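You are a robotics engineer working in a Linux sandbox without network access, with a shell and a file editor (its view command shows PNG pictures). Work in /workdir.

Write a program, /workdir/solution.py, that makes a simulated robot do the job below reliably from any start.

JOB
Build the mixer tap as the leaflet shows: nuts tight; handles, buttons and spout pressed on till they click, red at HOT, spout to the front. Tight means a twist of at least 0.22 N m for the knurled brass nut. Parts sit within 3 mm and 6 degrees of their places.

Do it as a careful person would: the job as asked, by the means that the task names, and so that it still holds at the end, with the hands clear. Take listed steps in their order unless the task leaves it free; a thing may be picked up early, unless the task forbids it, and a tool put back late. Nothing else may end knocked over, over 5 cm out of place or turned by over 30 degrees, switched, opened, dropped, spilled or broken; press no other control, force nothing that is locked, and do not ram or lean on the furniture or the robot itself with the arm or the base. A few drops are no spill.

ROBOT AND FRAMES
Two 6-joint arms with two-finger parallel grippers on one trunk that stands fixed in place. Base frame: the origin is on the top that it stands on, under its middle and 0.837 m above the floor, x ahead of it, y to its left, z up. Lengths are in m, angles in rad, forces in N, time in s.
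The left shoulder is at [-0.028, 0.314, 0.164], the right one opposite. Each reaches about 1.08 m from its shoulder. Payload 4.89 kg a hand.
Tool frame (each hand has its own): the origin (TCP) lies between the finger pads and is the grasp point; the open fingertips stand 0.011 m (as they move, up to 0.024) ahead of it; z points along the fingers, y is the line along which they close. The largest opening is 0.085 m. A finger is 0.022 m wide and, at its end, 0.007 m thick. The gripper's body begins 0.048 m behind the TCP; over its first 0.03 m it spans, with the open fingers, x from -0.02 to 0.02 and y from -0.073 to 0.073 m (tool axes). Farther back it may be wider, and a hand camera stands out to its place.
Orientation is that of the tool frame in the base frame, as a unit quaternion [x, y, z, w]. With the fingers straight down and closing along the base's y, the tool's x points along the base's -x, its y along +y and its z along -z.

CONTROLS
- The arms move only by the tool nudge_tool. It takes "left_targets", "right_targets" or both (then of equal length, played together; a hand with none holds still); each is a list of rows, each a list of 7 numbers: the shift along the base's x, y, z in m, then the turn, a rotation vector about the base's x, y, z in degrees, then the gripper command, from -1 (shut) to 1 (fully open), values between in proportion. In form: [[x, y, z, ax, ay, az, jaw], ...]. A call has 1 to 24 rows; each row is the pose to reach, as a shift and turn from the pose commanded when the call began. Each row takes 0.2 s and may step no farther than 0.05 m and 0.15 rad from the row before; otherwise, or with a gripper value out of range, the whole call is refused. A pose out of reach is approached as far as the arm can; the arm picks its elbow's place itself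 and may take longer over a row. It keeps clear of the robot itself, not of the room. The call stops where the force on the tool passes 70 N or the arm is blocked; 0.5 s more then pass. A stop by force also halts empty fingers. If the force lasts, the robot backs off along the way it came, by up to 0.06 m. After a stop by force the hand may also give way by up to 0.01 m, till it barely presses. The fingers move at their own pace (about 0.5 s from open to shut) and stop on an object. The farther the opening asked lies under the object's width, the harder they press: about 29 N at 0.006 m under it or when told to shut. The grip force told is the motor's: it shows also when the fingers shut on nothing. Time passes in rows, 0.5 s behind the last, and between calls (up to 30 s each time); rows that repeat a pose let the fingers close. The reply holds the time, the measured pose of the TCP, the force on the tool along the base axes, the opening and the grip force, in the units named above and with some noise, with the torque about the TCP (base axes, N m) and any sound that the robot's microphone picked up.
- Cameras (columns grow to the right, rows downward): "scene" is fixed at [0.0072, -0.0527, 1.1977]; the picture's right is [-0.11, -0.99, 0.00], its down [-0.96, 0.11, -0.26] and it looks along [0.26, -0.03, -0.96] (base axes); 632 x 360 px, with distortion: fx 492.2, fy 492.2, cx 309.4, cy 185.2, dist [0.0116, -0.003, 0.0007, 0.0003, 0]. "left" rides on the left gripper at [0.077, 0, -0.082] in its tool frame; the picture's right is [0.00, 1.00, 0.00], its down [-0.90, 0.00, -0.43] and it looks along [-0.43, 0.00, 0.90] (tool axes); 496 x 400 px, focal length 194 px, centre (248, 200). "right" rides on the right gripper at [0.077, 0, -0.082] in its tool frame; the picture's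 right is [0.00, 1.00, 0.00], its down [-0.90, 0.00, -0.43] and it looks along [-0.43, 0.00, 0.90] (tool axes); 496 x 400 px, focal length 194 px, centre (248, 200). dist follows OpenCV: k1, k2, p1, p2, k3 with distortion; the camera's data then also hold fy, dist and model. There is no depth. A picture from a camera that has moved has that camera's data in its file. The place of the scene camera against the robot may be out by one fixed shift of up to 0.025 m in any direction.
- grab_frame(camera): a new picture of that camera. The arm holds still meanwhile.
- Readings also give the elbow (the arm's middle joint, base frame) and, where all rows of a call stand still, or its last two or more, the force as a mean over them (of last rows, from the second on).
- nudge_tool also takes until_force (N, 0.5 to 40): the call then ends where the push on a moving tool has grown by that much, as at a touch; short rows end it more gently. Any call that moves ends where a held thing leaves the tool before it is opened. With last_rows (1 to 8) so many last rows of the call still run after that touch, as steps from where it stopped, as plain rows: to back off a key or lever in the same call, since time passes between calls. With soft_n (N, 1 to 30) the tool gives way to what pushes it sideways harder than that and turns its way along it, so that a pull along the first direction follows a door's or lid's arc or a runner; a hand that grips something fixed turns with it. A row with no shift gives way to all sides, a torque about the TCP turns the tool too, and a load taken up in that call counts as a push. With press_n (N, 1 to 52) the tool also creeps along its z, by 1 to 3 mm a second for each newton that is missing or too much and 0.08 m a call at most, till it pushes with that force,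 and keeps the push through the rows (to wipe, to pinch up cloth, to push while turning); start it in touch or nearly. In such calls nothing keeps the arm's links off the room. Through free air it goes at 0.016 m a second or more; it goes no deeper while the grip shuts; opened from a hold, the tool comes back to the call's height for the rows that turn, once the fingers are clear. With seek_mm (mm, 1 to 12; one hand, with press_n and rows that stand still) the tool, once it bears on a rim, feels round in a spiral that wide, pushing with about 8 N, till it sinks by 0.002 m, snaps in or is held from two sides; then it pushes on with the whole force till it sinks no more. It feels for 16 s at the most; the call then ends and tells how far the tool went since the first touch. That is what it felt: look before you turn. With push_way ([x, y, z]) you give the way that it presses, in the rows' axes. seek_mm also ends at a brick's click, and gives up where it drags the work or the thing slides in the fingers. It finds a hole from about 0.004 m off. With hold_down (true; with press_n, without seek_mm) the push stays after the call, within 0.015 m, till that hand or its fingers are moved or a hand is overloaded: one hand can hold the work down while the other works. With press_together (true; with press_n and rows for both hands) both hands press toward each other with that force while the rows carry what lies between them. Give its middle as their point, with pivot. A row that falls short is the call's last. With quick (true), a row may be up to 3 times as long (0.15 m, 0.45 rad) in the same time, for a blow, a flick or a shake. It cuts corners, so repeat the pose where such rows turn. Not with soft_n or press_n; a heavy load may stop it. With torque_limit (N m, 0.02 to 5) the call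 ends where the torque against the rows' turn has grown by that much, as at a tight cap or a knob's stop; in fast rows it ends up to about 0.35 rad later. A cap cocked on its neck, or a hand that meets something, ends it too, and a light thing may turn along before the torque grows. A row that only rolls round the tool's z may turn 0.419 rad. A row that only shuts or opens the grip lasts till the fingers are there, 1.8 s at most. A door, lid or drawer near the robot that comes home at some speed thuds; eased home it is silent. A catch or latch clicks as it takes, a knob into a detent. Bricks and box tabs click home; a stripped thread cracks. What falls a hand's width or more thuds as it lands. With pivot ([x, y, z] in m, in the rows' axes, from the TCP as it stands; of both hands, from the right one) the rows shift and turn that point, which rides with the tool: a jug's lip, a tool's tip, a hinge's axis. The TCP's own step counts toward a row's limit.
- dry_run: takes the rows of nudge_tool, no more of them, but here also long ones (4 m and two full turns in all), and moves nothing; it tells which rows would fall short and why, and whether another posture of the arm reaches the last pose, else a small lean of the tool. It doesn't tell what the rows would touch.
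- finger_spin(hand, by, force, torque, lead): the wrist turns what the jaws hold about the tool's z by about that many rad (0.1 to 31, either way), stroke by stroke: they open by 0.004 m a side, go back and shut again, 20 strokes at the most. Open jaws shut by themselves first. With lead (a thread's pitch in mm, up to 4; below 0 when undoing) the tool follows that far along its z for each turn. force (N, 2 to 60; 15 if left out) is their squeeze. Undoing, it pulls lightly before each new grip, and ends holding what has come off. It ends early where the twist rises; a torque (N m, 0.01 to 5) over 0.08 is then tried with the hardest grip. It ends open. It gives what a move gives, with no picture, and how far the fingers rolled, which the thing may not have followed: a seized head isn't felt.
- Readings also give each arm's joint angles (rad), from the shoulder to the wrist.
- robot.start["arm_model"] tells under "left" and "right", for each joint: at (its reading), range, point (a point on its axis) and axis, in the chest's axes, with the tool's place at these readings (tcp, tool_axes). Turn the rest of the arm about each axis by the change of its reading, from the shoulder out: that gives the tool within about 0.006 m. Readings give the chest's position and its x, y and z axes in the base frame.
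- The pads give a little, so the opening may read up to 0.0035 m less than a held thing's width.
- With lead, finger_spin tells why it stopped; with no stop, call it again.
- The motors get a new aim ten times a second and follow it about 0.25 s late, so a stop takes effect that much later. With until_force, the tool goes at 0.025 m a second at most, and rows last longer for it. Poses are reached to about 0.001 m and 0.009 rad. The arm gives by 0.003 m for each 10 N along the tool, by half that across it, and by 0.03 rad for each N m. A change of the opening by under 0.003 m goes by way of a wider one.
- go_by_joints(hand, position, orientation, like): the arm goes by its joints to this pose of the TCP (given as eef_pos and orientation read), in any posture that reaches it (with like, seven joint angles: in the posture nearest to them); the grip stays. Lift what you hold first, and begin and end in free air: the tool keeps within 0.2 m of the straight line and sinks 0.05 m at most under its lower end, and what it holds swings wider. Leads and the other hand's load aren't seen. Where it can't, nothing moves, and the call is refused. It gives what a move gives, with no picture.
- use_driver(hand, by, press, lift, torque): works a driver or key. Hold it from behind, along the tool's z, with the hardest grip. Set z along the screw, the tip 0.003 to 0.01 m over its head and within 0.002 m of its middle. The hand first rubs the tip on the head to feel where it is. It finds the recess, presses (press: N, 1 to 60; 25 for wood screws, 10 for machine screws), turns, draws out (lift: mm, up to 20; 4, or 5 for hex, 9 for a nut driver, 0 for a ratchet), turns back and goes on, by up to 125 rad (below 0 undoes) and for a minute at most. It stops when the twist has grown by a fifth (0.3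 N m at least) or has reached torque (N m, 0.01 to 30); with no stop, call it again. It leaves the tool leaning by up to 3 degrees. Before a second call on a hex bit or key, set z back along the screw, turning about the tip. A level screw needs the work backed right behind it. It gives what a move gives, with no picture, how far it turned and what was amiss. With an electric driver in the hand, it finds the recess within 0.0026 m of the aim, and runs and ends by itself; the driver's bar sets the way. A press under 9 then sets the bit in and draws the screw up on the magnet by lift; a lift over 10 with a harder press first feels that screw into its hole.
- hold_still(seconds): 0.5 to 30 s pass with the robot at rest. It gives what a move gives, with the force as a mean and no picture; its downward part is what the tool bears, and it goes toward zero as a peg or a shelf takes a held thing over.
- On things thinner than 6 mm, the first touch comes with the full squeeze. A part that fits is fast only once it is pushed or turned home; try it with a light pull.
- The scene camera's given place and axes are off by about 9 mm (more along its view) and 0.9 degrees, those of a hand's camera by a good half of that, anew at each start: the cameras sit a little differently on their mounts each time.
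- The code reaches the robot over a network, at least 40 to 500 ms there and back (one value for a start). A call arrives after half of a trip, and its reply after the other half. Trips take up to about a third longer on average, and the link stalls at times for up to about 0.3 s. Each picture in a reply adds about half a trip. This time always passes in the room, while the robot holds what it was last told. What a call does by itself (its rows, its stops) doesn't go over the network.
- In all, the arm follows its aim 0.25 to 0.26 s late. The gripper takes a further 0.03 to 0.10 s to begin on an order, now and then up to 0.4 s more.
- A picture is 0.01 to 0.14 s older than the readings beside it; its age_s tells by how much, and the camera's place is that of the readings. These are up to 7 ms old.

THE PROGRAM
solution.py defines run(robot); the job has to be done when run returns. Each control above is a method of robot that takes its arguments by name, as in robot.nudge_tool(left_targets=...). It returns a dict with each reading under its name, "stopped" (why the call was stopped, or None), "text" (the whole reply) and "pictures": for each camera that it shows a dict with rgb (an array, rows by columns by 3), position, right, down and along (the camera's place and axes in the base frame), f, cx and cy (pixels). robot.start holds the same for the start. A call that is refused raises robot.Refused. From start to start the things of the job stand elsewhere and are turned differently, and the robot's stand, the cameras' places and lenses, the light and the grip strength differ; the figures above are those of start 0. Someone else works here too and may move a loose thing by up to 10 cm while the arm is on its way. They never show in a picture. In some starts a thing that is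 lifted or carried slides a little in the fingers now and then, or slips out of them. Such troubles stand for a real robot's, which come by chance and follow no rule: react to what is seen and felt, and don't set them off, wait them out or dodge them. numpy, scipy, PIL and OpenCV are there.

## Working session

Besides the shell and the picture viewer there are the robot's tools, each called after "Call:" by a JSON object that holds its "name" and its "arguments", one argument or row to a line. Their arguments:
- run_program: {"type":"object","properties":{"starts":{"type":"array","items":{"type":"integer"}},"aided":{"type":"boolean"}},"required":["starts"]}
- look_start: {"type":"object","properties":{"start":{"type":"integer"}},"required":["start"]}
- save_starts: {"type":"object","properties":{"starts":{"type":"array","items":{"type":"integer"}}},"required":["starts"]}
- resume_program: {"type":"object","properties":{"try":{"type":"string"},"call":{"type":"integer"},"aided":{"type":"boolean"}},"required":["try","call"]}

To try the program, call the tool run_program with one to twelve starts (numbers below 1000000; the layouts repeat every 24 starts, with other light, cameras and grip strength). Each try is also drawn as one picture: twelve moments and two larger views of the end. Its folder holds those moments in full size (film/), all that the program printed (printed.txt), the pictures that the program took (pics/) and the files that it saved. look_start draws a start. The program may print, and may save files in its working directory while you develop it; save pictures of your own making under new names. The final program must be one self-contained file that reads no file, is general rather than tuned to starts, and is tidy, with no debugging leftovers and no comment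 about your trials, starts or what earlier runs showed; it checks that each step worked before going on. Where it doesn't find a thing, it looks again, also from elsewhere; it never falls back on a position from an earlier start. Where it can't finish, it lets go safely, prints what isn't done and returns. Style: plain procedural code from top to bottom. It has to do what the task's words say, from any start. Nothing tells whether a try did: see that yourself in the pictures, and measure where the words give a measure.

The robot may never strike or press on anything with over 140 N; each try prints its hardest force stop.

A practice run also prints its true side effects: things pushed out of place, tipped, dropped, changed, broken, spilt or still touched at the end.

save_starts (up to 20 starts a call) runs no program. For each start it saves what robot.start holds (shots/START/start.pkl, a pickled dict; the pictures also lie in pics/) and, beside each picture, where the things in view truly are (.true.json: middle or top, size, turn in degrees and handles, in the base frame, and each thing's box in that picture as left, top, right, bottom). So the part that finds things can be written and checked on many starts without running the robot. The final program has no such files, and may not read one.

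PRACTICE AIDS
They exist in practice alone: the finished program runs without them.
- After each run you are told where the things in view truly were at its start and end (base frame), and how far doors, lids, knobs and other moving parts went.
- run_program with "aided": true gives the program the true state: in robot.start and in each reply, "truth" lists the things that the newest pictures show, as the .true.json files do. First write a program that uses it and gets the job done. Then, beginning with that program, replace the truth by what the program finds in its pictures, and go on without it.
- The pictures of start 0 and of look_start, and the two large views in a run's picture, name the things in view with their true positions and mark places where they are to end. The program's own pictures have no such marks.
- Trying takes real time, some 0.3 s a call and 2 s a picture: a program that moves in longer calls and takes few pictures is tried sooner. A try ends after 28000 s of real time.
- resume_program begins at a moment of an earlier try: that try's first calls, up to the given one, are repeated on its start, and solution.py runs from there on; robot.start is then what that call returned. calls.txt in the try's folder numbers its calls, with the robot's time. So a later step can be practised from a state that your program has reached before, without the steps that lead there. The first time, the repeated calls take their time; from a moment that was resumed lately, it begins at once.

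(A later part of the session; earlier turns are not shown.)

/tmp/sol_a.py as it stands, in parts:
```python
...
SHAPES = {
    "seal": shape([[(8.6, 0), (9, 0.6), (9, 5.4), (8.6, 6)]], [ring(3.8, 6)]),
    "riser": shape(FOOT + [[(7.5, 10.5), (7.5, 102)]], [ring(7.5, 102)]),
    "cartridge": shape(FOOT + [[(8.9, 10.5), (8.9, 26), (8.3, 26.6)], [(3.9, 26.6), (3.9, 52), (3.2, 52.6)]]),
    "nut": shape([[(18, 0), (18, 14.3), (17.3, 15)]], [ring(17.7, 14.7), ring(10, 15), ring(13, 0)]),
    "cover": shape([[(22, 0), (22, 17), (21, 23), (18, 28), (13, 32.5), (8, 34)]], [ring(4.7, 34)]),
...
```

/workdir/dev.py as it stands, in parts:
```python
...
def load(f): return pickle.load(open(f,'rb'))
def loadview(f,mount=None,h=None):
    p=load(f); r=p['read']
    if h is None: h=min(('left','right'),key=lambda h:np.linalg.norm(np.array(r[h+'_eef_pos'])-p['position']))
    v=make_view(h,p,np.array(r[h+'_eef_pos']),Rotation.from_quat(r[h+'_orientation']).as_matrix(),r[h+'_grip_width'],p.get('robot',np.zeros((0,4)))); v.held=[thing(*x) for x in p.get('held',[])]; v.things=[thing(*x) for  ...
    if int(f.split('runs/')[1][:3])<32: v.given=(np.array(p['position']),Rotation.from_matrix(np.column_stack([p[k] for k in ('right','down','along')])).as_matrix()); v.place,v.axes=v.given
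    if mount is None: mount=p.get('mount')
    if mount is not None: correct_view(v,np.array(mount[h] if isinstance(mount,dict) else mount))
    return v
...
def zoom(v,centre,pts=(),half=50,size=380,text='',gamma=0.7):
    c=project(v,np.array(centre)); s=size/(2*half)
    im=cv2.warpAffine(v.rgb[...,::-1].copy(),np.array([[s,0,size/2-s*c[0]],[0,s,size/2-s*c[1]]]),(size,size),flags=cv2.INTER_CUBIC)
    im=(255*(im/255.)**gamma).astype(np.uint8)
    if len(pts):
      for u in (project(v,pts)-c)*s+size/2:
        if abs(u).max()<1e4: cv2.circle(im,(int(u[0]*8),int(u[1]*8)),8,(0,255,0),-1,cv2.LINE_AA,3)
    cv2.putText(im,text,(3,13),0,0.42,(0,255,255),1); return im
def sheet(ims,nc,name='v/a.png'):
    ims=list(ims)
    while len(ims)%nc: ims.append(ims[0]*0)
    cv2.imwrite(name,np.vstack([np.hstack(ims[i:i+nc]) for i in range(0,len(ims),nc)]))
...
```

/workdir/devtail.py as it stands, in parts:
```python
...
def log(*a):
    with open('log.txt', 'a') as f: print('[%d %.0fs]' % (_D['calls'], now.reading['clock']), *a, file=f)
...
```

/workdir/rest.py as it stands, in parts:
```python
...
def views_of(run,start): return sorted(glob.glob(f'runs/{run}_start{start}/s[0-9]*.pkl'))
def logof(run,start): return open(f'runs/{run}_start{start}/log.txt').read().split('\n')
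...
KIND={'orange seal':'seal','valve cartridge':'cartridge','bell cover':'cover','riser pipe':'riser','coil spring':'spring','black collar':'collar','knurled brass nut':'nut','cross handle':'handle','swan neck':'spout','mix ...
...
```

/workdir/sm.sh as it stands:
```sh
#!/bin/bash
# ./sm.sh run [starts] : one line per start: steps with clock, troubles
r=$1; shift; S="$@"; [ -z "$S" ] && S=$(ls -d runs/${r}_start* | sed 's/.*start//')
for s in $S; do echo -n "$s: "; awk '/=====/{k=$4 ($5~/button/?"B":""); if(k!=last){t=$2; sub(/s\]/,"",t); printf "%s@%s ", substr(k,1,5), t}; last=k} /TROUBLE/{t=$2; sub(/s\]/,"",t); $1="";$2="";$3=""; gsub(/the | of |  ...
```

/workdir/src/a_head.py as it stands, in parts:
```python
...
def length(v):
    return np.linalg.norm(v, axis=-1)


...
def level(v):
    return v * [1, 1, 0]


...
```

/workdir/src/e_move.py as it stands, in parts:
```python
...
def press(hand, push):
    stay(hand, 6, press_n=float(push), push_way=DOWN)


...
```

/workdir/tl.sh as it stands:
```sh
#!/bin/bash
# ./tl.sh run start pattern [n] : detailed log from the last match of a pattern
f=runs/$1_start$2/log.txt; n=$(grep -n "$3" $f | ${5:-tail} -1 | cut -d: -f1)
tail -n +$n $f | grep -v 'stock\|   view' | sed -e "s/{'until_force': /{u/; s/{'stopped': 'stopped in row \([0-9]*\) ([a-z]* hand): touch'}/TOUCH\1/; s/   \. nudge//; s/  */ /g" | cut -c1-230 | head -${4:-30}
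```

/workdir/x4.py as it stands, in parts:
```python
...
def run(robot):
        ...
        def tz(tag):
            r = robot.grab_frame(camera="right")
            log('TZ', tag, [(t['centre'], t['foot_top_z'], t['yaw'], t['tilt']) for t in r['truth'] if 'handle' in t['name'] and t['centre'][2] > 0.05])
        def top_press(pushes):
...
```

```bash
cd /workdir && ./tl.sh 035 318 "^\[701 1401s" 34 head | cut -c1-130 | sed 's/ right / /'; grep -h "seated foot" -B0 runs/035_start3{20,28}/log.txt | tail -8 | cut -c1-100
```

```text
[701 1401s] 24 {u3.5} [223.3 -7.1 191.2] F [0.1, 0.7, -0.5] w 0.0256 foot [ -0.7 -0.1 134.7] TOUCH17
[702 1402s] 3 [224.3 -7.5 194.5] F [0.8, 1.3, -0.4] w 0.0256 
[703 1408s] 24 {u3.5} [224.9 -7.1 166.1] F [-0.1, -0.6, -1.0] w 0.0256 foot [ 0.8 0.1 109.6] 
[704 1412s] 24 {u3.5} [224.4 -7.2 150.4] F [0.6, 0.1, -1.2] w 0.0256 foot [ 0.3 0. 93.9] TOUCH15
[705 1413s] 3 [224.7 -7.6 154.1] F [-1.8, 2.3, -1.1] w 0.0256 
[706 1415s] 24 {u3.5} [225.5 -6.9 147.4] F [-0.9, 0.2, -0.6] w 0.0256 foot [ 1.4 0.3 90.9] TOUCH8
[707 1416s] 3 [225.3 -7.1 151.2] F [-3.0, 2.9, 0.1] w 0.0256 
[708 1419s] 24 {u3.5} [225.6 -6.8 143.3] F [-4.4, 2.0, 0.3] w 0.0256 foot [ 1.4 0.3 86.8] TOUCH9
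[709 1420s] 24 {u3.5} [225.6 -6.8 143.2] F [-4.7, 1.0, 0.1] w 0.0256 foot [ 1.4 0.3 86.7] TOUCH2
[710 1422s] 24 {u3.5} [225.6 -6.9 143. ] F [-3.6, 2.1, 0.0] w 0.0256 foot [ 1.4 0.2 86.5] TOUCH2
[711 1423s] 24 {u3.5} [225.6 -6.9 142.8] F [-4.7, 1.8, -0.6] w 0.0256 foot [ 1.4 0.2 86.3] TOUCH2
[712 1425s] 24 {u3.5} [225.2 -7.3 137.5] F [0.1, 0.6, -0.7] w 0.0256 foot [ 1.1 -0.1 81. ] TOUCH6
[713 1426s] 3 [225.4 -7.2 140.7] F [-0.3, -0.3, 0.0] w 0.0256 
[714 1428s] 22 {u3.5} [225.3 -7.1 138.1] F [-0.5, -0.3, -0.6] w 0.0256 foot [ 1.2 0.1 81.6] TOUCH4
[715 1429s] 3 [224. -5.9 141.8] F [0.0, -0.1, -1.0] w 0.0256 
[716 1434s] 22 {u3.5} [223.5 -6.9 116.2] F [0.1, 0.1, -0.5] w 0.0256 foot [-0.6 0.3 59.7] 
[716 1434s] TROUBLE the spring met no seat
[717 1436s] 5 [224.3 -6.5 229. ] F [0.5, 0.4, 0.2] w 0.0256 
[717 1436s] ===== spring 2
[718 1438s] 3 [217.4 -35.2 226.1] F [1.0, 0.2, -1.4] w 0.0256 
[720 1439s] refit_load score 0.48 [0. 0. 0.] turn [ 0. -0. -0.] TRUTH-est [-0.4 -0.7 3.3] tilt 0 yaw -161.0
[720 1439s] refit_tap 0.59 [ 0. -0. 0.] 0.03
[720 1439s] guide 0.65 riser top-socket [-0.7 -0.3 0. ] TRUTH-est [0.4 0.6 0. ] tilt 0 yaw -90.0 
[721 1441s] 3 [223.3 -7.7 229.7] F [-0.3, 0.3, -0.4] w 0.0256 
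[722 1442s] 3 {u5} [223.4 -7.6 218.4] F [-0.6, 0.2, 0.4] w 0.0256 foot [ -0.7 -0.4 161.9] 
[723 1444s] 3 {u5} [223. -7.9 209.5] F [0.4, -0.3, -0.9] w 0.0256 foot [ -1.1 -0.7 153. ] 
[724 1445s] 2 [223. -8. 209.7] F [0.1, -0.2, -0.5] w 0.0256 
[725 1446s] 2 [223. -8. 209.7] F [0.7, 0.2, -0.9] w 0.0256 
[726 1447s] 2 [223.4 -7.4 209.4] F [-0.1, 0.4, -1.1] w 0.0256 
[727 1453s] 24 {u3.5} [223.5 -6.5 179.9] F [-0.3, 0.2, -1.1] w 0.0256 foot [ -0.3 0.5 123.4] 
[728 1457s] 24 {u3.5} [223.6 -7.3 163.4] F [1.0, 0.6, 0.6] w 0.0256 foot [ -0.2 -0.2 106.9] TOUCH17
[729 1458s] 3 [224.2 -7.4 165.6] F [-1.2, 1.3, 0.7] w 0.0256 
[730 1464s] 24 {u3.5} [224.6 -7. 137. ] F [0.6, 0.8, -1.3] w 0.0256 foot [ 0.8 0.1 80.5] 
[731 1469s] 19 {u3.5} [224.9 -6.6 116.2] F [0.2, 1.3, 2.5] w 0.0256 foot [ 0.7 0.7 59.7] 
--
[781 1485s] seated foot [  0.2  -0.7 104.6] clicked True
--
[844 1628s] seated foot [ -0.9  -0.1 105.2] clicked True
--
[914 1801s] seated foot [ 0.2 -0.  62.9] clicked False
--
[947 1868s] seated foot [ -0.3  -0.3 123. ] clicked False
```

```bash
cd /workdir && grep -h "=====\|seated foot\|twist\|TROUBLE\|PLACED" runs/035_start313/log.txt | sed -n 1,75p | cut -c1-100 | sed 's/  */ /g' | tr '\n' '|' | sed 's/\[[0-9]* \([0-9]*\)s\]/\1/g; s/|[0-9]* twist / /g' | fold -w 3000
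```

```text
98 ===== seal 1|162 seated foot [ 0.9 0.6 56.4] clicked False|167 PLACED seal TRUTH-est [0.2 1.1 5. ] tilt 26 yaw -62.0|167 ===== seal 2|202 seated foot [ 1. -0.8 55.6] clicked False|207 PLACED seal TRUTH-est [-0.3 -0.2 4. ] tilt 20 yaw -62.0|207 ===== seal 3|240 seated foot [-0.3 0.1 55.2] clicked False|244 PLACED seal TRUTH-est [-0. 0.4 0. ] tilt 0 yaw -67.0|244 ===== cartridge 1|282 seated foot [ 1. 0. 49.2] clicked False|287 PLACED cartridge TRUTH-est [0.5 1.1 1.7] tilt 0 yaw 116.0|287 ===== cartridge 3|320 seated foot [-0. -0.7 48.6] clicked False|325 PLACED cartridge TRUTH-est [ 0.7 -0.1 0.7] tilt 0 yaw 27.0|325 ===== riser 2|360 seated foot [ 0.2 -1.8 48.9] clicked False|392 PLACED riser TRUTH-est [ 0.1 -1. 1. ] tilt 0 yaw -78.0|392 ===== nut 1|439 seated foot [-0.2 0.3 54.4] clicked False|444 PLACED nut TRUTH-est [-0.4 1.3 1.5] tilt 0 yaw 32.0|444 ===== tighten 1 0.10 -0.01 0.21 0.26 0.43|542 PLACED nut TRUTH-est [-0.2 1. 1. ] tilt 0 yaw 16.0|542 ===== nut 3|564 TROUBLE a part slipped out of the fingers|592 ===== nut 3|682 seated foot [-0.2 0.6 53.2] clicked False|687 PLACED nut TRUTH-est [-0. 0. -0.5] tilt 0 yaw -140.0|687 ===== tighten 3 0.18 0.26 0.38|785 PLACED nut TRUTH-est [-1. 0.2 0. ] tilt 0 yaw -156.0|785 ===== nut 2|853 seated foot [-0.2 -0.2 53.7] clicked False|859 PLACED nut TRUTH-est [-0.2 0. 0.5] tilt 0 yaw 16.0|859 ===== tighten 2 0.30|958 PLACED nut TRUTH-est [0.7 0.2 0. ] tilt 0 yaw 0.0|958 ===== cover 1|1005 seated foot [ 0. 0.1 47.7] clicked False|1010 PLACED cover TRUTH-est [-0.5 -0.1 2. ] tilt 0 yaw -54.0|1010 ===== cover 3|1066 seated foot [ 0.3 0.4 47.4] clicked False|1071 PLACED cover TRUTH-est [-0.6 0.4 0. ] tilt 0 yaw 24.0|1071 ===== handle 1|1080 TROUBLE the handle is not where it was|1105 ===== handle 1|1113 TROUBLE the handle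 is not where it was|1144 ===== handle 1|1192 seated foot [ 0.2 -0.7 82.6] clicked True|1203 PLACED handle TRUTH-est [ -47.9 -467. -71.5] tilt 0 yaw -96.0|1203 ===== handle 3|1210 TROUBLE the handle is not where it was|1239 ===== handle 3|1256 TROUBLE the handle is not where it was|1276 ===== handle 3|1285 TROUBLE something is in the way of the hand|1312 ===== handle 3|1322 TROUBLE something is in the way of the hand|1350 ===== handle 3|1356 TROUBLE something is in the way of the hand|1382 ===== handle 3|1418 seated foot [-0. 0.2 81.5] clicked True|1428 PLACED handle TRUTH-est [-0.4 -0.3 -0.5] tilt 0 yaw -15.0|1428 ===== red button 1|1453 TROUBLE the red button is not where it was|
```

```bash
cd /workdir && cat > t45.py <<'E'
from rest import *
import collections
for d in sorted(glob.glob('runs/035_*')):
    s=d.split('start')[1]; Z=collections.defaultdict(list)
    L=logof('035',s); seat={}; cur=None; press={}
    for l in L:
        m=re.search(r'===== (\w+) (\d)',l)
        if m: cur=(m.group(1),int(m.group(2))-1)
        m=re.search(r'seated foot \[(.*?)\]',l)
        if m and cur[0]=='seal': seat[cur[1]]=re.sub(' +',' ',m.group(1))
        if m and cur[0] in('cartridge','riser'): press[cur[1]]=m.group(1).split()[-1]
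    for f in views_of('035',s)[17:]:
        p=pickle.load(open(f,'rb')); T=p['truth'] or []
        S=[t[1] for t in p['things'] if t[0]=='socket']
        for t in T:
            k=KIND.get(t['name'],t['name'])
            if k in('seal','cartridge','riser'):
                for i,o in enumerate(S):
                    if np.hypot(*(np.array(t['centre'][:2])-o[:2]))<0.004 and t['foot_top_z'][0]<0.057:
                        v=(round(t['centre'][2]*1000),t['tilt']) if k=='seal' else round(t['foot_top_z'][0]*1000)
                        kk='s' if k=='seal' else 'c'
                        if not Z[i,kk] or Z[i,kk][-1]!=v: Z[i,kk].append(v)
    print(s,' | '.join(f"{seat.get(i)}: {Z[i,'s']} {press.get(i)} {Z[i,'c']}".replace(', ',',') for i in range(3)))
E
python3 t45.py
```

```text
313  0.9 0.6 56.4: [(50,26),(47,0)] 49.2 [50] |  1. -0.8 55.6: [(49,20),(46,0)] 48.9 [49] | -0.3 0.1 55.2: [(45,0)] 48.6 [48]
317  0.3 -0.3 54.7: [(45,0)] 48.4 [48] |  0.6 -1.3 54.6: [(45,0)] 48.4 [48] |  0.4 -0.9 54.6: [(45,0)] 48. [48]
318  0. -0. 54.7: [(45,0)] 48.2 [48] | -0.5 0.4 54.5: [(45,0)] 48.1 [48] |  0.4 0.1 54. : [(45,0)] 47.7 [48]
319  0.4 0. 55.2: [(45,0)] 48.1 [48] |  0.3 0.1 54.2: [(45,0)] 48.1 [48] |  0.9 -0.3 55.3: [(45,0)] 48. [48]
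320  0.5 -0.3 54.8: [(45,0)] 47.9 [48] | -0.4 0.1 54.9: [(45,0)] 48.2 [48] |  0.6 -0.9 54.8: [(50,38),(45,0)] 48.1 [48]
321 -0.3 -0.4 55.5: [(45,0)] 48.1 [48] |  1.1 0.5 54.6: [(45,0)] 47.9 [48] |  0.6 0.2 55.3: [(45,0)] 48.2 [48]
322  0.8 0.4 55. : [(45,0)] 48.2 [48] |  0.1 -0.2 53.9: [(45,0)] 48.3 [48] |  0.2 -0.9 56.1: [(45,0)] 48.3 [48]
324  0.8 0.4 54.2: [(45,0)] 48.1 [48] |  0.3 0. 54.6: [(45,0)] 48.2 [48] |  0.8 0.2 54.9: [(45,0)] 48.2 [48]
325 -0.7 -0.5 54.8: [(45,0)] 48.2 [48] | -0.6 1.2 56.1: [(50,38),(50,37),(45,0)] 48.3 [48] |  1.5 -0.3 56.3: [(45,180)] 48.1 [48]
326  0.2 0.3 54.9: [(45,0)] 47.8 [48] |  0.5 0.6 55.3: [(45,0)] 48. [48] |  0.2 -0.6 54.4: [(45,0)] 47.1 [48]
328  0.6 -0.4 54.7: [(45,0)] 48.1 [48] |  0.1 0.7 54.5: [(45,0)] 48.2 [48] | -0.1 -0.6 54.7: [(45,0)] 48.2 [48]
329  0.6 0.1 55.7: [(47,0)] 49.3 [50] |  0.1 -0.7 55.2: [(46,0)] 49. [49] |  0.3 -0.1 54.6: [(45,0)] 48.6 [48]
```

```bash
cd /workdir && grep -h "refit_load" runs/035_*/log.txt | wc -l; for f in runs/035_*; do awk -v s=${f:14} '/=====/{k=$4} /refit_load/{print s,k,$0}' $f/log.txt; done | python3 -c "
import sys,re,collections
D=collections.defaultdict(list)
for l in sys.stdin:
    m=re.match(r'(\d+) (\w+) .*score ([\d.]+) \[(.*?)\] turn \[(.*?)\] (TRUTH-est \[(.*?)\] tilt (\d+))?',l)
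    est=[float(x) for x in m.group(4).split()]; 
    t=[float(x) for x in m.group(7).split()] if m.group(6) else None
    if t and max(map(abs,t))>30: t=None
    D[m.group(2)].append('%s:%.2f/%.1f/%s'%(m.group(1)[1:],float(m.group(3)),est[2],'%.1f'%t[2]+('t'+m.group(8) if int(m.group(8))>2 else '') if t else '?') if est[2]>0.5 or (t and (abs(t[2])>1.6 or int(m.group(8))>2)) or not t and m.group(2) in('red','blue') else '%.2f'%float(m.group(3)))
for k,v in D.items(): print(k,' '.join(v))
"
```

```text
177
seal 13:0.80/0.0/1.3t5 13:0.83/0.0/1.8 13:0.72/0.0/1.5t3 17:0.69/-0.0/2.4t4 17:0.74/0.0/1.7t3 17:0.67/-0.0/1.0t3 18:0.79/0.0/1.6t3 0.79 18:0.71/-0.0/1.0t3 0.88 0.85 19:0.76/-0.0/1.8t3 0.83 20:0.83/0.0/2.2 0.80 21:0.73/-0.0/4.5 21:0.80/0.0/2.0 21:0.73/-0.0/1.7t3 0.79 0.77 22:0.75/-0.0/0.9t7 0.76 24:0.71/-0.0/1.8 24:0.72/0.0/2.7t6 25:0.77/-0.0/1.9t3 0.81 25:0.74/-0.0/-0.5t178 26:0.73/0.0/2.1t3 26:0.74/0.0/1.6t3 26:0.72/0.0/1.6t6 28:0.84/-0.0/1.6t5 28:0.83/0.0/1.6t5 28:0.80/0.0/1.1t3 0.70 0.67 29:0.80/0.0/1.2t3
cartridge 0.71 0.73 0.75 0.77 0.76 0.79 0.67 0.76 0.71 0.75 0.74 0.71 0.74 0.72 0.72 0.75 0.78 0.73 26:0.47/-0.0/-11.1 26:0.47/-0.0/-11.0 26:0.51/-0.0/-11.2t3 0.78 26:0.61/-0.0/1.2t7 0.83 0.79 0.77 0.76
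riser 13:0.71/3.9/-0.2 0.71 0.69 0.74 0.76 21:0.43/4.0/-15.1 21:0.43/2.7/-12.7 21:0.43/0.0/-11.9 0.62 0.61 0.64 0.71 0.65 0.73 0.69
nut 0.81 0.81 0.77 17:0.69/0.0/0.1t180 17:0.55/0.0/0.1t180 17:0.56/-0.0/-0.1t180 17:0.68/-0.0/0.6t180 0.79 0.79 0.80 0.79 0.73 0.85 0.76 20:0.82/4.6/-0.1 0.85 0.74 21:0.81/2.4/2.3 21:0.48/0.0/-4.3t38 0.79 0.86 0.87 0.77 0.78 0.80 0.80 0.80 0.86 0.76 0.75 0.83 0.86 0.79 0.78 0.76 28:0.64/2.6/3.1t15 0.81 0.81 0.82 0.83
cover 0.66 0.70 0.62 0.74 0.68 0.70 0.65 0.73 0.69 0.69 0.69 0.75 0.73 0.65 0.53 0.65 0.61 0.68 29:0.57/2.8/-0.4 0.66
handle 0.56 0.59 18:0.43/0.0/0.3t5 0.49 0.50 0.39 0.33 22:0.48/0.0/0.4t3 0.51 0.49 0.52 25:0.34/-0.0/0.2t3 0.35 0.42 0.54 29:0.46/0.0/0.5t3
red 0.87 0.92 0.94 24:0.71/-0.0/0.4t3 0.81 0.94
blue 18:0.85/0.0/? 20:0.89/-0.0/? 22:0.88/0.0/? 24:0.87/-0.0/? 28:0.83/0.0/?
spring 18:0.49/3.3/3.3 18:0.48/0.0/3.3 18:0.45/0.0/3.1 18:0.46/2.7/2.9 0.52 28:0.64/-0.0/0.4t180
collar 0.69 0.71 0.77
spout 0.58 0.54 0.62
```

```bash
cd /workdir && ./tl.sh 035 324 "===== blue" 28 head | cut -c1-150| sed 's/ right / /'
```

```text
[637 1395s] ===== blue button 3
[637 1395s] plan blue button left lean 7 [0, 0] room 6.4 open 32 tilt 0 [ 244.4 -475.4 10. ] -> [322. -53.3 105. ]
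[638 1401s] left 16 [ 246.3 -471.6 110.7] F [-0.6, -0.6, -0.9] w 0.0321 
[640 1402s] colour 0.61 score 0.70 blue button
[640 1402s] closer [ 0.8 -6. 0. ] 
[641 1404s] left 1 [ 246.6 -477.6 110.7] F [0.1, -0.4, -1.2] w 0.0321 
[642 1408s] left 16 {u5} [ 247.2 -480. 46.7] F [0.4, -0.7, -0.7] w 0.0321 
[643 1409s] left 3 {u5} [ 247.3 -480. 37.2] F [0.7, 0.3, 0.0] w 0.0321 
[644 1411s] left 2 [ 247.3 -480. 37.6] F [0.8, 0.0, -0.4] w 0.0321 
[645 1412s] left 2 [ 246.5 -478.8 37.7] F [0.5, -0.3, -0.2] w 0.0321 
[646 1414s] left 2 [ 246.5 -478.8 37.6] F [-1.0, -0.4, 0.3] w 0.0172 
[647 1416s] left 5 [ 245.5 -478.6 57.4] F [-0.5, -0.1, 0.2] w 0.0172 
[647 1416s] load [ 0.5 0. 27.7] [-0.1208 0. -0.9927]
[648 1417s] left 2 [ 244.4 -478.3 97.8] F [-0.9, -0.2, -0.2] w 0.0172 
[649 1422s] left 18 [308.5 -77.4 157.5] F [0.5, -0.4, 0.2] w 0.0172 
[651 1423s] refit_load score 0.87 [-0. 0. -0.] turn [ 0. -0. 0.] 
[651 1423s] refit_tap 0.60 [ 0.3 0.2 -0. ] 0.02
[651 1423s] guide 0.60 socket top-socket [0. 0. 0.] 
[652 1426s] left 3 [324.8 -51.4 163. ] F [1.0, 0.1, -0.1] w 0.0172 
[653 1427s] left 4 {u5} [324.6 -50.8 150.2] F [-0.4, 0.3, 0.1] w 0.0172 foot [ 0.8 -0.3 122.6] 
[654 1429s] left 3 {u5} [324.6 -50.2 142.6] F [-0.3, -0.1, -0.1] w 0.0172 foot [ 0.8 0.3 115. ] 
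[655 1430s] left 2 [323.7 -49.8 141.6] F [0.5, 0.3, 0.4] w 0.0172 
[656 1432s] left 2 [323.7 -49.8 141.5] F [1.3, -0.1, 0.7] w 0.0172 
[657 1433s] left 2 [324.1 -50.9 141.3] F [0.4, -0.4, 0.0] w 0.0172 
[658 1436s] left 12 {u3.5} [324.3 -50.9 128.6] F [-0.1, -0.3, 1.3] w 0.0172 foot [ 0.5 -0.4 101. ] 
[659 1438s] left 6 {'press_n': 10.0, 'push_way': [0, 0, -1]} [324.4 -51.1 128.8] F [-1.4, 1.4, 9.9] w 0.0172 foot [ 0.6 -0.6 101.2] {'heard': 'snap'}
[659 1438s] seated foot [ 0.6 -0.6 101.2] clicked True
[659 1438s] press_home
```

```bash
cd /workdir && cat > ev.sh <<'E'
#!/bin/bash
# ./ev.sh run start t0 t1 : events between two clock times
awk -v a=$3 -v b=$4 '{t=$2; sub(/s\]/,"",t); t+=0} t>=a && t<=b && !/ \. |   view|refit_tap|mount|guide|twist/ {$1=""; print}' runs/$1_start$2/log.txt | sed 's/  */ /g; s/\[ /[/g; s/TRUTH-est/T-e/; s/^ //' | cut -c1-${5:-170} | grep -v "^[0-9]*s\] stock" 
E
chmod +x ev.sh; ./sm.sh 035 322 326 329 321 | cut -c1-900; ./ev.sh 035 322 1000 1560 | head -70
```

```text
322: SV seal@94 cartr@236 riser@336 nut@399 <420 a part slipped out finger> tight@494 SV nut@701 tight@762 nut@862 tight@925 cover@1041 <1062 a part slipped out finger> <1111 a part slipped out finger> sd sd sd sd <1395 no cover can be got hold > SV sd <1549 a part slipped out finger> handl@1630 redB@1760 <1788 fingers did not get red b> blueB@1861 END _run(robot);    if now.reading['clock'] > _LIMIT: raise SystemError('tim SystemError: time is up 
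326: SV seal@93 cartr@230 <259 something in way hand> <268 something in way hand> <277 something in way hand> sd <414 something in way hand> riser@496 nut@539 tight@590 nut@689 tight@749 nut@849 tight@921 cover@1051 sd handl@1203 <1231 a part slipped out finger> SV <1470 fingers did not get handl> <1521 fingers did not get handl> <1570 fingers did not get handl> <1617 fingers did not get handl> <1666 fingers did not get handl> <1716 fingers did not get handl> <1767 fingers did not get handl> <1815 fingers did not get handl> END 1821s]
329: SV seal@87 cartr@217 riser@297 nut@344 <471 nut does not go down to i> tight@500 nut@593 <612 a part slipped out finger> tight@684 nut@773 tight@858 cover@967 handl@1081 <1156 a part slipped out finger> <1224 fingers did not get handl> <1270 fingers did not get handl> <1312 fingers did not get handl> <1384 fingers did not get handl> <1427 fingers did not get handl> <1497 fingers did not get handl> <1520 no handle can be got hold> END 1558s]
321: SV seal@84 cartr@210 riser@280 <308 something in way hand> <399 riser does not go down to> <408 something in way hand> sd nut@478 tight@519 nut@617 tight@659 nut@752 <777 fingers did not get nut> <787 nut not where it was> <906 nut does not go down to i> sd <939 something in way hand> <961 something in way hand> <985 something in way hand> <1008 something in way hand> <1035 something in way hand> END 1041s]
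1041s] colour 0.57 score 0.80 nut
1041s] shows_seated True nut 1 score 0.80 dz -0.1 col 0.57
1041s] PLACED nut T-e [0.3 -0.2 0. ] tilt 0 yaw 70.0
1041s] ===== cover 1
1041s] plan cover left lean 0 [0, 0] room 10.0 open 58 tilt 0 [505.7 -224. 0. ] -> [403.8 31.6 46. ]
1047s] colour 0.92 score 0.68 cover
1047s] closer [0.7 -0.1 0. ] T-e [-0.5 0.1 0. ] tilt 0 yaw -12.0
1057s] load [-0.1 0. 27.2] [-0.0025 0. -1. ]
1062s] TROUBLE a part slipped out of the fingers
1064s] LOOK ROUND [487.1 -74.6 0. ]
1088s] colour 0.64 score 0.64 cover
1088s] colour 0.60 score 0.47 cover
1088s] ===== cover 1
1088s] plan cover left lean 0 [0, 0] room 10.0 open 58 tilt 0 [319.9 -74. 0. ] -> [404.4 31.6 46. ]
1093s] colour 0.92 score 0.75 cover
1093s] closer [0. -0.6 0. ] T-e [-0. 0.6 0. ] tilt 0 yaw -88.0
1107s] load [0.2 0. 28.3] [0.0065 0. -1. ]
1111s] TROUBLE a part slipped out of the fingers
1112s] LOOK ROUND [419.8 2.2 0. ]
1132s] ===== cover 1
1132s] plan cover left lean 0 [0, 0] room 10.0 open 58 tilt 0 [496.5 -120.7 0. ] -> [404.4 31.6 46. ]
1137s] colour 0.87 score 0.54 cover
1137s] closer [0.1 -0.1 0. ] T-e [0.3 -0.2 0. ] tilt 0 yaw -12.0
1151s] load [0.4 0. 27.2] [0. 0. -1.]
1158s] refit_load score 0.69 [0. 0. 0.] turn [-0. -0. -0.] T-e [-0.2 0.3 -0.3] tilt 0 yaw 18.0
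1178s] seated foot [-0.3 -0.1 49. ] clicked False
1183s] colour 0.81 score 0.66 cover
1183s] shows_seated True cover 1 score 0.66 dz -0.1 col 0.81
1183s] PLACED cover T-e [-0.1 0.1 0. ] tilt 0 yaw 19.0
1183s] ===== cover 3
1183s] plan cover left lean 0 [0, 0] room 9.9 open 58 tilt 5 [420.2 -92.6 11.1] -> [386. -108. 0.]
1188s] colour 0.89 score 0.57 cover
1188s] closer [-0.7 -0.2 0. ] T-e [-0.5 0.6 -11.1] tilt 180 yaw 57.0
1199s] load [0.1 0. 27.5] [-0.0054 0. -1. ]
1199s] SET DOWN cover [385.9 -107.9 27.5]
1215s] LOOK ROUND [386.3 -108.6 28.9]
1238s] plan cover left lean 0 [0, 0] room 10.0 open 58 tilt 9 [385.9 -107. 13.3] -> [386. -108. 0.]
1243s] colour 0.85 score 0.63 cover
1243s] closer [-0.5 0.2 0. ]
1257s] load [-0.3 0. 26.8] [0.0033 -0. -1. ]
1257s] SET DOWN cover [385.8 -107.9 26.8]
1267s] LOOK ROUND [385.4 -108.9 32.2]
1292s] plan cover left lean 0 [0, 0] room 10.0 open 58 tilt 4 [382.7 -107.6 12.9] -> [386. -108. 0.]
1298s] colour 0.84 score 0.60 cover
1298s] closer [-0.3 -0.1 0. ] T-e [0.4 -0.1 -12.9] tilt 180 yaw 56.0
1311s] load [-0.4 0. 26.8] [-0.002 -0. -1. ]
1311s] SET DOWN cover [385.7 -107.7 26.8]
1321s] LOOK ROUND [386.1 -108.6 30.6]
1344s] plan cover left lean 0 [0, 0] room 10.0 open 58 tilt 7 [386. -108.9 13. ] -> [386. -108. 0.]
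1351s] colour 0.83 score 0.63 cover
1351s] closer [0. -0.2 0. ] T-e [0.4 -0.3 -12.8] tilt 180 yaw 53.0
1361s] load [-0.2 0. 27.4] [0.0006 0. -1. ]
1361s] SET DOWN cover [385.9 -107.9 27.4]
1372s] LOOK ROUND [386.2 -107.5 31.1]
1395s] TROUBLE no cover can be got hold of
1395s] ===== cover 3
1395s] SURVEY
1488s] plan cover right lean -135 [0.0035, 0] room 5.9 open 58 tilt 177 [384. -105. 31.3] -> [373.9 -96. 22. ]
1530s] colour 0.76 score 0.60 cover
1530s] closer [-2.3 1.1 0. ]
1544s] load [-6.4 0. 9.7] [0.7103 0. 0.7039]
1544s] SET DOWN cover [372.3 -94.4 33.4]
1549s] TROUBLE a part slipped out of the fingers
1550s] LOOK ROUND [368. -124.5 0. ]
```

```bash
cd /workdir && grep -h -B4 "did not get the handle" runs/035_start32[69]/log.txt | grep -v "^--" | grep -o "w 0.0[0-9]*" | tr '\n' ' '; echo; ./ev.sh 035 326 1228 1475 | grep -v colour; ./ev.sh 035 329 1156 1230 | grep -v colour; ./ev.sh 035 318 1670 1900 | grep -v colour; ./tl.sh 035 318 "guide" 22 | cut -c1-140
```

```text
w 0.0516 w 0.0447 w 0.051 w 0.051 w 0.0452 w 0.045 w 0.0454 w 0.0454 w 0.0512 w 0.0448 w 0.0512 w 0.0512 w 0.0512 w 0.0446 w 0.0514 w 0.0514 w 0.0452 w 0.0445 w 0.0455 w 0.0455 w 0.0455 w 0.045 w 0.0456 w 0.0456 w 0.0514 w 0.0446 w 0.0514 w 0.0514 w 0.0514 w 0.0449 w 0.0509 w 0.0509 w 0.0509 w 0.018 w 0.0509 w 0.0509 w 0.0509 w 0.018 w 0.0508 w 0.0508 w 0.0508 w 0.0181 w 0.0506 w 0.0506 w 0.0506 w 0.0181 w 0.0508 w 0.0508 w 0.0508 w 0.0181 w 0.0508 w 0.0508 w 0.0447 w 0.0179 w 0.045 w 0.045 
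1231s] TROUBLE a part slipped out of the fingers
1232s] LOOK ROUND [425.4 -184.4 0. ]
1256s] ===== handle 1
1256s] plan handle right lean 7 [0, 0] room 7.6 open 51 tilt 0 [377. -491. 10.] -> [332.3 -43.4 82. ]
1295s] closer [1. -0.8 0. ] T-e [-1.1 0.8 0.5] tilt 0 yaw -90.0
1306s] load [1.6 0. 33.8] [-0.1228 0. -0.9924]
1313s] refit_load score 0.35 [-0. 0. -0.] turn [-0. 0. 0.] T-e [-0.5 -0.8 0. ] tilt 0 yaw -4.0
1324s] seated foot [0.5 0.2 81. ] clicked True
1324s] press_home
1329s] is_fast True clicked True True
1334s] shows_seated True handle 1 score 0.38 dz -0.3 col 0.90
1334s] PLACED handle T-e [-0.2 -0.6 -0.5] tilt 0 yaw -3.0
1334s] ===== handle 3
1334s] SURVEY
1423s] plan handle left lean 110 [0, 0] room 2.3 open 51 tilt 154 [365.8 -62.1 42.2] -> [410. -249.5 21.7]
1453s] closer [0.1 -0. 0. ] T-e [-38.5 22.7 66.7] tilt 0 yaw -3.0
1470s] TROUBLE the fingers did not get the handle
1470s] LOOK ROUND [370.5 -66.7 29.3]
1156s] TROUBLE a part slipped out of the fingers
1158s] LOOK ROUND [374.2 -488.9 0. ]
1179s] ===== handle 3
1179s] plan handle right lean 135 [0.0035, 0] room 7.2 open 51 tilt 153 [342.9 -432.3 38.5] -> [279.7 -241.7 21.7]
1213s] closer [-0. 0.1 0. ] T-e [-0.4 0.3 -0.6] tilt 153 yaw 161.0
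1224s] TROUBLE the fingers did not get the handle
1224s] LOOK ROUND [345.4 -438.3 25.6]
1672s] shows_seated True collar 1 score 0.66 dz 1.0 col 0.66
1672s] PLACED collar T-e [1.3 -0.4 -0.5] tilt 0 yaw 31.0
1672s] ===== spout 2
1672s] plan spout right lean 0 [0, 0] room 7.0 open 30 tilt 0 [442.4 -383. 10. ] -> [223.8 -7.7 134. ]
1679s] closer [0.2 0.1 0. ]
1693s] load [0.8 0. 75.9] [-0.0071 -0. -1. ]
1695s] TROUBLE a part slipped out of the fingers
1697s] LOOK ROUND [442.8 -382.5 0. ]
1722s] ===== spout 2
1722s] plan spout right lean 0 [0, 0] room 7.0 open 30 tilt 0 [442.8 -385.1 10. ] -> [223.8 -7.7 134. ]
1730s] closer [0.3 9.1 0. ]
1741s] load [0. 0. 76.] [0. 0. -1.]
1748s] refit_load score 0.58 [2. 0.1 -12.5] turn [-0.3 2.2 -4.4]
1845s] TROUBLE the spout does not go down to its seat
1847s] ===== spout 2
1849s] refit_load score 0.54 [0.6 0. -1.2] turn [0. 0.7 1.3]
1899s] seated foot [2. 1.1 130.8] clicked False
1899s] press_home
[939 1849s] guide 0.72 riser top-socket [-1.1 0.1 0. ] TRUTH-est [1. 0.5 0. ] tilt 0 yaw -90.0 
[940 1852s] right 3 [221.6 -8.6 236.1] F [0.3, -0.5, -1.6] w 0.0159 
[941 1853s] right 3 {u5} [220.8 -7.9 224.4] F [0.5, -0.3, -0.7] w 0.0159 foot [ -2.4 -0.4 162.1] 
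[942 1854s] right 3 {u5} [221.9 -7.8 215.5] F [0.1, -0.2, -0.1] w 0.0159 foot [ -1.3 0.1 153.2] 
[943 1856s] right 2 [221.8 -7.9 215. ] F [0.2, 0.8, -1.5] w 0.0159 
[944 1858s] right 20 {u3.5} [222.2 -7. 209.9] F [0.9, 0.0, 0.3] w 0.0159 foot [ -1. 0.9 147.6] TOUCH7
[945 1860s] right 6 {'press_n': 12.0, 'push_way': [0, 0, -1]} [222.5 -6.8 209.7] F [-1.4, -1.7, 11.1] w 0.0159 foot [ -0.6 1.1 147.4] 
[946 1861s] right 3 [223.9 -6.4 210.4] F [0.2, -0.5, -1.1] w 0.0159 
[947 1862s] right 17 {u3.5} [223.3 -7.3 209.7] F [-0.7, 0.7, 0.3] w 0.0159 foot [ 0.1 0.6 147.4] TOUCH3
[948 1864s] right 6 {'press_n': 12.0, 'push_way': [0, 0, -1]} [223.4 -7.1 209.6] F [-1.6, -1.5, 13.4] w 0.0159 foot [ 0.3 0.8 147.3] 
[949 1866s] right 3 [220.2 -7.4 211.4] F [0.2, -0.4, -1.2] w 0.0159 
[950 1867s] right 18 {u3.5} [220.1 -7.4 209.6] F [0.2, -0.3, 0.8] w 0.0159 foot [ -2.5 0.2 147.3] TOUCH4
[951 1869s] right 6 {'press_n': 12.0, 'push_way': [0, 0, -1]} [220.1 -7.2 209.5] F [-1.0, -1.8, 10.1] w 0.0159 foot [ -2.4 0.6 147.2] 
[952 1871s] right 3 [222.8 -8.7 210.8] F [-0.5, 0.3, -0.3] w 0.0159 
[953 1872s] right 18 {u3.5} [222.5 -8.7 209.7] F [-0.7, 0.8, 0.0] w 0.0159 foot [ -0.4 -1.1 147.4] TOUCH3
[954 1874s] right 6 {'press_n': 12.0, 'push_way': [0, 0, -1]} [222.6 -8.4 209.6] F [-1.2, -1.5, 12.6] w 0.0159 foot [ -0. -0.8 147.3] 
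[955 1876s] right 3 [220.9 -6.3 211.3] F [-0.1, 0.0, -0.9] w 0.0159 
[956 1877s] right 18 {u3.5} [221.6 -5.8 209.7] F [-0.5, 0.9, 0.1] w 0.0159 foot [ -1.3 1.8 147.4] TOUCH4
[957 1879s] right 6 {'press_n': 12.0, 'push_way': [0, 0, -1]} [222.1 -5.6 209.6] F [-2.0, -2.5, 13.0] w 0.0159 foot [ -0.9 2.2 147.3] 
[958 1880s] right 3 [222.2 -7.9 210.9] F [0.4, 0.7, -0.9] w 0.0159 
[959 1882s] right 17 {u3.5} [222.1 -8.3 209.8] F [-0.1, 0.2, 0.3] w 0.0159 foot [ -1.2 -0.5 147.5] TOUCH3
[960 1884s] right 6 {'press_n': 12.0, 'push_way': [0, 0, -1]} [222.1 -8.1 209.7] F [-0.8, -1.0, 10.2] w 0.0159 foot [ -0.9 -0.3 147.4] 
```

```bash
cd /workdir && cat dev.py | head -60; cat > t46.py <<'E'
from rest import *
ims=[]
def near(run,s,kind,tilt,n=2,maxd=0.2):
    out=[]
    for f in views_of(run,s)[17:]:
        p=pickle.load(open(f,'rb'))
        for t in p['truth'] or []:
            if KIND.get(t['name'],t['name'])==kind and abs(t['tilt']-tilt)<12 and t['centre'][2]<0.035:
                d=length(np.array(t['centre'])-p['position'])
                if d<maxd: out.append((d,f,t))
    out.sort(key=lambda x:x[0]); return out[:n]
for s,kind,tilt in [(317,'nut',180),(328,'nut',180),(329,'nut',180),(317,'nut',0),(325,'red button',180),(325,'red button',0),(324,'red button',0),(322,'cover',180)]:
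    for d,f,t in near('035',s,kind,tilt,2,0.26):
        v=loadview(f); ims.append(zoom(v,np.array(t['centre']),np.zeros((0,3)),half=32 if 'butt' not in kind else 20,size=220,text=f"{s} {kind[:3]} {t['tilt']} d{d*1000:.0f}"))
sheet(ims,6)
E
python3 t46.py
```

```text
import glob,pickle,sys,time,re,os
exec(''.join(open(f).read() for f in sorted(glob.glob('src/[a-z]_*.py'))))
np.set_printoptions(suppress=True,linewidth=200,precision=2)
def load(f): return pickle.load(open(f,'rb'))
def loadview(f,mount=None,h=None):
    p=load(f); r=p['read']
    if h is None: h=min(('left','right'),key=lambda h:np.linalg.norm(np.array(r[h+'_eef_pos'])-p['position']))
    v=make_view(h,p,np.array(r[h+'_eef_pos']),Rotation.from_quat(r[h+'_orientation']).as_matrix(),r[h+'_grip_width'],p.get('robot',np.zeros((0,4)))); v.held=[thing(*x) for x in p.get('held',[])]; v.things=[thing(*x) for x in p.get('things',[])]; v.truth=p.get('truth'); v.hand=h; v.rgb=p['rgb']; v.read=r; v.name=f
    if int(f.split('runs/')[1][:3])<32: v.given=(np.array(p['position']),Rotation.from_matrix(np.column_stack([p[k] for k in ('right','down','along')])).as_matrix()); v.place,v.axes=v.given
    if mount is None: mount=p.get('mount')
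    if mount is not None: correct_view(v,np.array(mount[h] if isinstance(mount,dict) else mount))
    return v
M0={'left':[3.78,-1.43,-7.17,0.17,0.08,0.06],'right':[1.28,-6.94,6.25,0.14,-0.39,-0.24]}
M2={'left':[-3.91,-1.59,-14.57,-0.25,0.32,0.32],'right':[1.43,-5.34,14.43,-0.25,0.02,0.18]}
def V(run,n,m=M0): return loadview(glob.glob(f'runs/{run}*/s{n:03d}*')[0],m)
def zoom(v,centre,pts=(),half=50,size=380,text='',gamma=0.7):
    c=project(v,np.array(centre)); s=size/(2*half)
    im=cv2.warpAffine(v.rgb[...,::-1].copy(),np.array([[s,0,size/2-s*c[0]],[0,s,size/2-s*c[1]]]),(size,size),flags=cv2.INTER_CUBIC)
    im=(255*(im/255.)**gamma).astype(np.uint8)
    if len(pts):
      for u in (project(v,pts)-c)*s+size/2:
        if abs(u).max()<1e4: cv2.circle(im,(int(u[0]*8),int(u[1]*8)),8,(0,255,0),-1,cv2.LINE_AA,3)
    cv2.putText(im,text,(3,13),0,0.42,(0,255,255),1); return im
def sheet(ims,nc,name='v/a.png'):
    ims=list(ims)
    while len(ims)%nc: ims.append(ims[0]*0)
    cv2.imwrite(name,np.vstack([np.hstack(ims[i:i+nc]) for i in range(0,len(ims),nc)]))
def Rz(deg): return turn(UP*deg*DEG)
```

View /workdir/v/a.png

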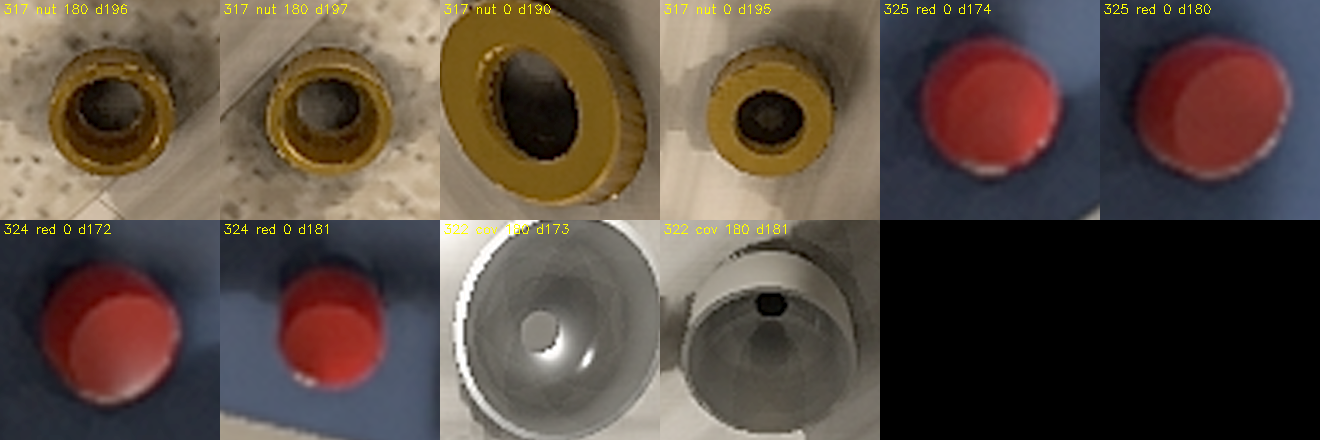

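```bash
cd /workdir && cat > wall.py <<'E'
import sys,re,os,glob
for s in sys.argv[2:]:
    d=f'runs/{sys.argv[1]}_start{s}'; out=[]; t0=None
    for l in open(d+'/log.txt'):
        m=re.match(r'\[(\d+) (\d+)s\]    view (s\d+_\w+)',l)
        if m:
            w=os.path.getmtime(f'{d}/{m.group(3)}.pkl'); t0=t0 or w; out.append((int(m.group(1)),int(m.group(2)),int(w-t0)))
    print(s,out[16:18],out[20::6],out[-1])
E
python3 wall.py 035 320 318 321; ls -la --time-style=full-iso runs/035_start320 | sed -n '4,8p'
```

```text
320 [(55, 96, 128), (58, 130, 360)] [(81, 166, 416), (128, 241, 523), (181, 352, 659), (216, 429, 754), (268, 513, 890), (336, 677, 1203), (406, 858, 1571), (485, 1048, 2001), (546, 1176, 2208), (621, 1324, 2481), (680, 1440, 2677), (707, 1494, 2748)] (747, 1564, 2860)
318 [(55, 94, 139), (58, 128, 472)] [(85, 166, 525), (133, 239, 622), (184, 321, 733), (242, 413, 867), (341, 653, 1391), (430, 874, 1880), (487, 987, 2055), (537, 1080, 2214), (600, 1184, 2391), (646, 1296, 2663), (720, 1439, 2918), (776, 1564, 3218), (836, 1679, 3423), (875, 1748, 3495)] (939, 1849, 3751)
321 [(56, 84, 111), (59, 118, 328)] [(82, 148, 379), (135, 214, 482), (188, 284, 581), (294, 431, 866), (337, 498, 966), (411, 659, 1280), (470, 790, 1552), (563, 936, 1945), (587, 968, 1999), (608, 1005, 2071)] (623, 1032, 2114)
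-rw-r--r--  1 agent agent   17377 1970-01-01 00:00:00.000000000 +0000 calls.txt
drwxr-xr-x  2 agent agent    4096 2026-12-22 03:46:52.046402246 +0000 film
-rw-r--r--  1 agent agent 1737323 1970-01-01 00:00:00.000000000 +0000 film.png
-rw-r--r--  1 agent agent   77994 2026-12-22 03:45:15.587627764 +0000 log.txt
drwxr-xr-x  2 agent agent   12288 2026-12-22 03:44:59.067061768 +0000 pics
```

```bash
cd /workdir && cat > moved.py <<'E'
from rest import *
run=sys.argv[1]
for d in sorted(glob.glob(f'runs/{run}_*')):
    s=d.split('start')[1]; L=logof(run,s); clock={}; ev=[]
    for l in L:
        m=re.match(r'\[\d+ (\d+)s\]    view (s\d+_\w+)',l)
        if m: clock[m.group(2)]=int(m.group(1))
    last={}; out=[]
    for f in views_of(run,s):
        p=pickle.load(open(f,'rb'))
        for t in p['truth'] or []:
            k=KIND.get(t['name'],t['name'])
            if k in('tray','plate','riser','spring','collar','spout','red button','blue button') or k not in SHAPES:
                c=np.array(t['centre'])
                if k in last and length(level(c-last[k][0]))>0.004 and c[2]<0.08 and last[k][0][2]<0.08: out.append(f"{k[:6]} {clock[os.path.basename(f)[:-4]]}s {np.round((c-last[k][0])[:2]*1000)} {t['yaw']-last[k][1]:.0f}")
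                last[k]=(c,t['yaw'])
    print(s,'; '.join(out), [k for k in last if k not in SHAPES])
E
python3 moved.py 035 | cut -c1-400; ./ev.sh 035 313 1066 1145 | grep -v colour; grep "stock" runs/035_start313/log.txt | tail -9 | cut -c1-260 | head -4
```

```text
313 red bu 1080s [-34.  -6.] -8; spring 1113s [-57.   3.] 6; red bu 1113s [-29.  22.] 14; red bu 1131s [ 36. -11.] -15; red bu 1182s [9. 9.] 3; red bu 1404s [56. 41.] 16 []
317  []
318  []
1066s] seated foot [0.3 0.4 47.4] clicked False
1071s] shows_seated True cover 1 score 0.49 dz 1.2 col 0.72
1071s] PLACED cover T-e [-0.6 0.4 0. ] tilt 0 yaw 24.0
1071s] ===== handle 1
1071s] plan handle right lean 0 [0, 0] room 8.0 open 51 tilt 0 [327.6 -520.4 10. ] -> [359.2 28. 82. ]
1080s] TROUBLE the handle is not where it was
1080s] LOOK ROUND [334.8 -528.1 24.5]
1105s] ===== handle 1
1105s] plan handle right lean 0 [0, 0] room 8.0 open 51 tilt 0 [296.7 -465.7 10. ] -> [359.2 28. 82. ]
1113s] TROUBLE the handle is not where it was
1113s] LOOK ROUND [296.3 -459.9 24.5]
1144s] ===== handle 1
1144s] plan handle right lean 0 [0, 0] room 8.0 open 51 tilt 0 [290.1 -535.6 10. ] -> [359.2 28. 82. ]
[513 1105s] stock [('spring', 113, -303, 12, 85), ('spout', 311, 25, 33, 93), ('collar', 140, -584, 5, 0), ('red button', 164, -471, 24, 0), ('blue button', 156, -530, 24, 0), ('handle', 297, -466, 24, 0), ('handle', 285, -544, 24, 0), ('plate', 340, -46, 26, 
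[531 1144s] stock [('spout', 311, 25, 33, 93), ('collar', 140, -584, 5, 0), ('red button', 170, -461, 24, 0), ('blue button', 161, -520, 24, 0), ('handle', 290, -536, 24, 0), ('handle', 303, -458, 24, 0), ('spring', 201, -543, 43, 83), ('plate', 340, -46, 26, 
[577 1239s] stock [('spout', 311, 25, 33, 93), ('collar', 141, -584, 5, 0), ('red button', 180, -451, 24, 0), ('blue button', 174, -511, 24, 0), ('handle', 312, -441, 24, 0), ('spring', 51, -299, 10, 86), ('plate', 341, -47, 26, 0)] missing []
[592 1276s] stock [('spout', 311, 25, 33, 93), ('spring', 51, -299, 10, 86), ('collar', 140, -584, 5, 0), ('red button', 180, -451, 24, 0), ('blue button', 174, -510, 24, 0), ('handle', 312, -441, 24, 0), ('plate', 341, -47, 26, 0)] missing []Traceback (most recent call last):
  File "/workdir/moved.py", line 16, in <module>
    last[k]=(c,t['yaw'])
               ~^^^^^^^
KeyError: 'yaw'
```

```bash
cd /workdir && sed -i "s/t\['yaw'\]/t.get('yaw',0)/g" moved.py && python3 moved.py 035 | cut -c1-300; grep "stock" runs/035_start313/log.txt | sed "s/('\(seal\|nut\|cartridge\|cover\|riser\|plate\|collar\)'[^)]*),\? \?//g" | cut -c1-230 | head -5; python3 - <<'E'
import pickle
L=pickle.load(open('/workdir/layouts.pkl','rb'))
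print(type(L), [ (t['name'][:10],t['centre'],t.get('tilt'),t.get('yaw')) for t in L[1] if any(k in t['name'] for k in('spring','swan','board','handle'))] if not isinstance(L[1],dict) else L[1].keys())
E
```

```text
313 red bu 1080s [-34.  -6.] -8; spring 1113s [-57.   3.] 6; red bu 1113s [-29.  22.] 14; red bu 1131s [ 36. -11.] -15; red bu 1182s [9. 9.] 3; red bu 1404s [56. 41.] 16 []
317  []
318  []
319  ['mixer tap leaflet', 'checked cloth']
320  []
321  ['checked cloth', 'mixer tap leaflet', 'tap nozzle']
322  []
324  []
325 red bu 1555s [90. 23.] 53 ['mixer tap leaflet', 'checked cloth', 'tap nozzle', 'tap lever', 'sink plug', 'cleaner spray head', 'cleaner spray bottle', 'cleaner spray trigger', 'top counter drawer', 'sponge']
326  []
328 red bu 1298s [ 1. -5.] 0; spring 1702s [ 56. 356.] -6 []
329  ['mixer tap leaflet', 'tap nozzle', 'checked cloth', 'tap lever', 'tap spout']
[55 98s] stock [('red button', 197, -466, 24, 0), ('blue button', 197, -525, 24, 0), ('spout', 393, -484, 72, 0), ('handle', 328, -441, 24, 0), ('handle', 328, -520, 24, 0), ('spring', 113, -303, 12, 85), ] missing []
[309 592s] stock [('red button', 197, -466, 24, 0), ('blue button', 197, -525, 24, 0), ('handle', 328, -520, 24, 0), ('spring', 113, -303, 12, 85), ('handle', 327, -442, 24, 0), ('spout', 311, 25, 33, 93), ] missing []
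[513 1105s] stock [('spring', 113, -303, 12, 85), ('spout', 311, 25, 33, 93), ('red button', 164, -471, 24, 0), ('blue button', 156, -530, 24, 0), ('handle', 297, -466, 24, 0), ('handle', 285, -544, 24, 0), ] missing []
[531 1144s] stock [('spout', 311, 25, 33, 93), ('red button', 170, -461, 24, 0), ('blue button', 161, -520, 24, 0), ('handle', 290, -536, 24, 0), ('handle', 303, -458, 24, 0), ('spring', 201, -543, 43, 83), ] missing []
[577 1239s] stock [('spout', 311, 25, 33, 93), ('red button', 180, -451, 24, 0), ('blue button', 174, -511, 24, 0), ('handle', 312, -441, 24, 0), ('spring', 51, -299, 10, 86), ] missing []
<class 'dict'> [('coil sprin', [0.113, -0.303, 0.012], 90, 90.0), ('cross hand', [0.327, -0.441, 0.025], 0, -90.0), ('cross hand', [0.327, -0.52, 0.025], 0, -90.0), ('swan neck', [0.392, -0.484, 0.072], 0, 0.0)]
```

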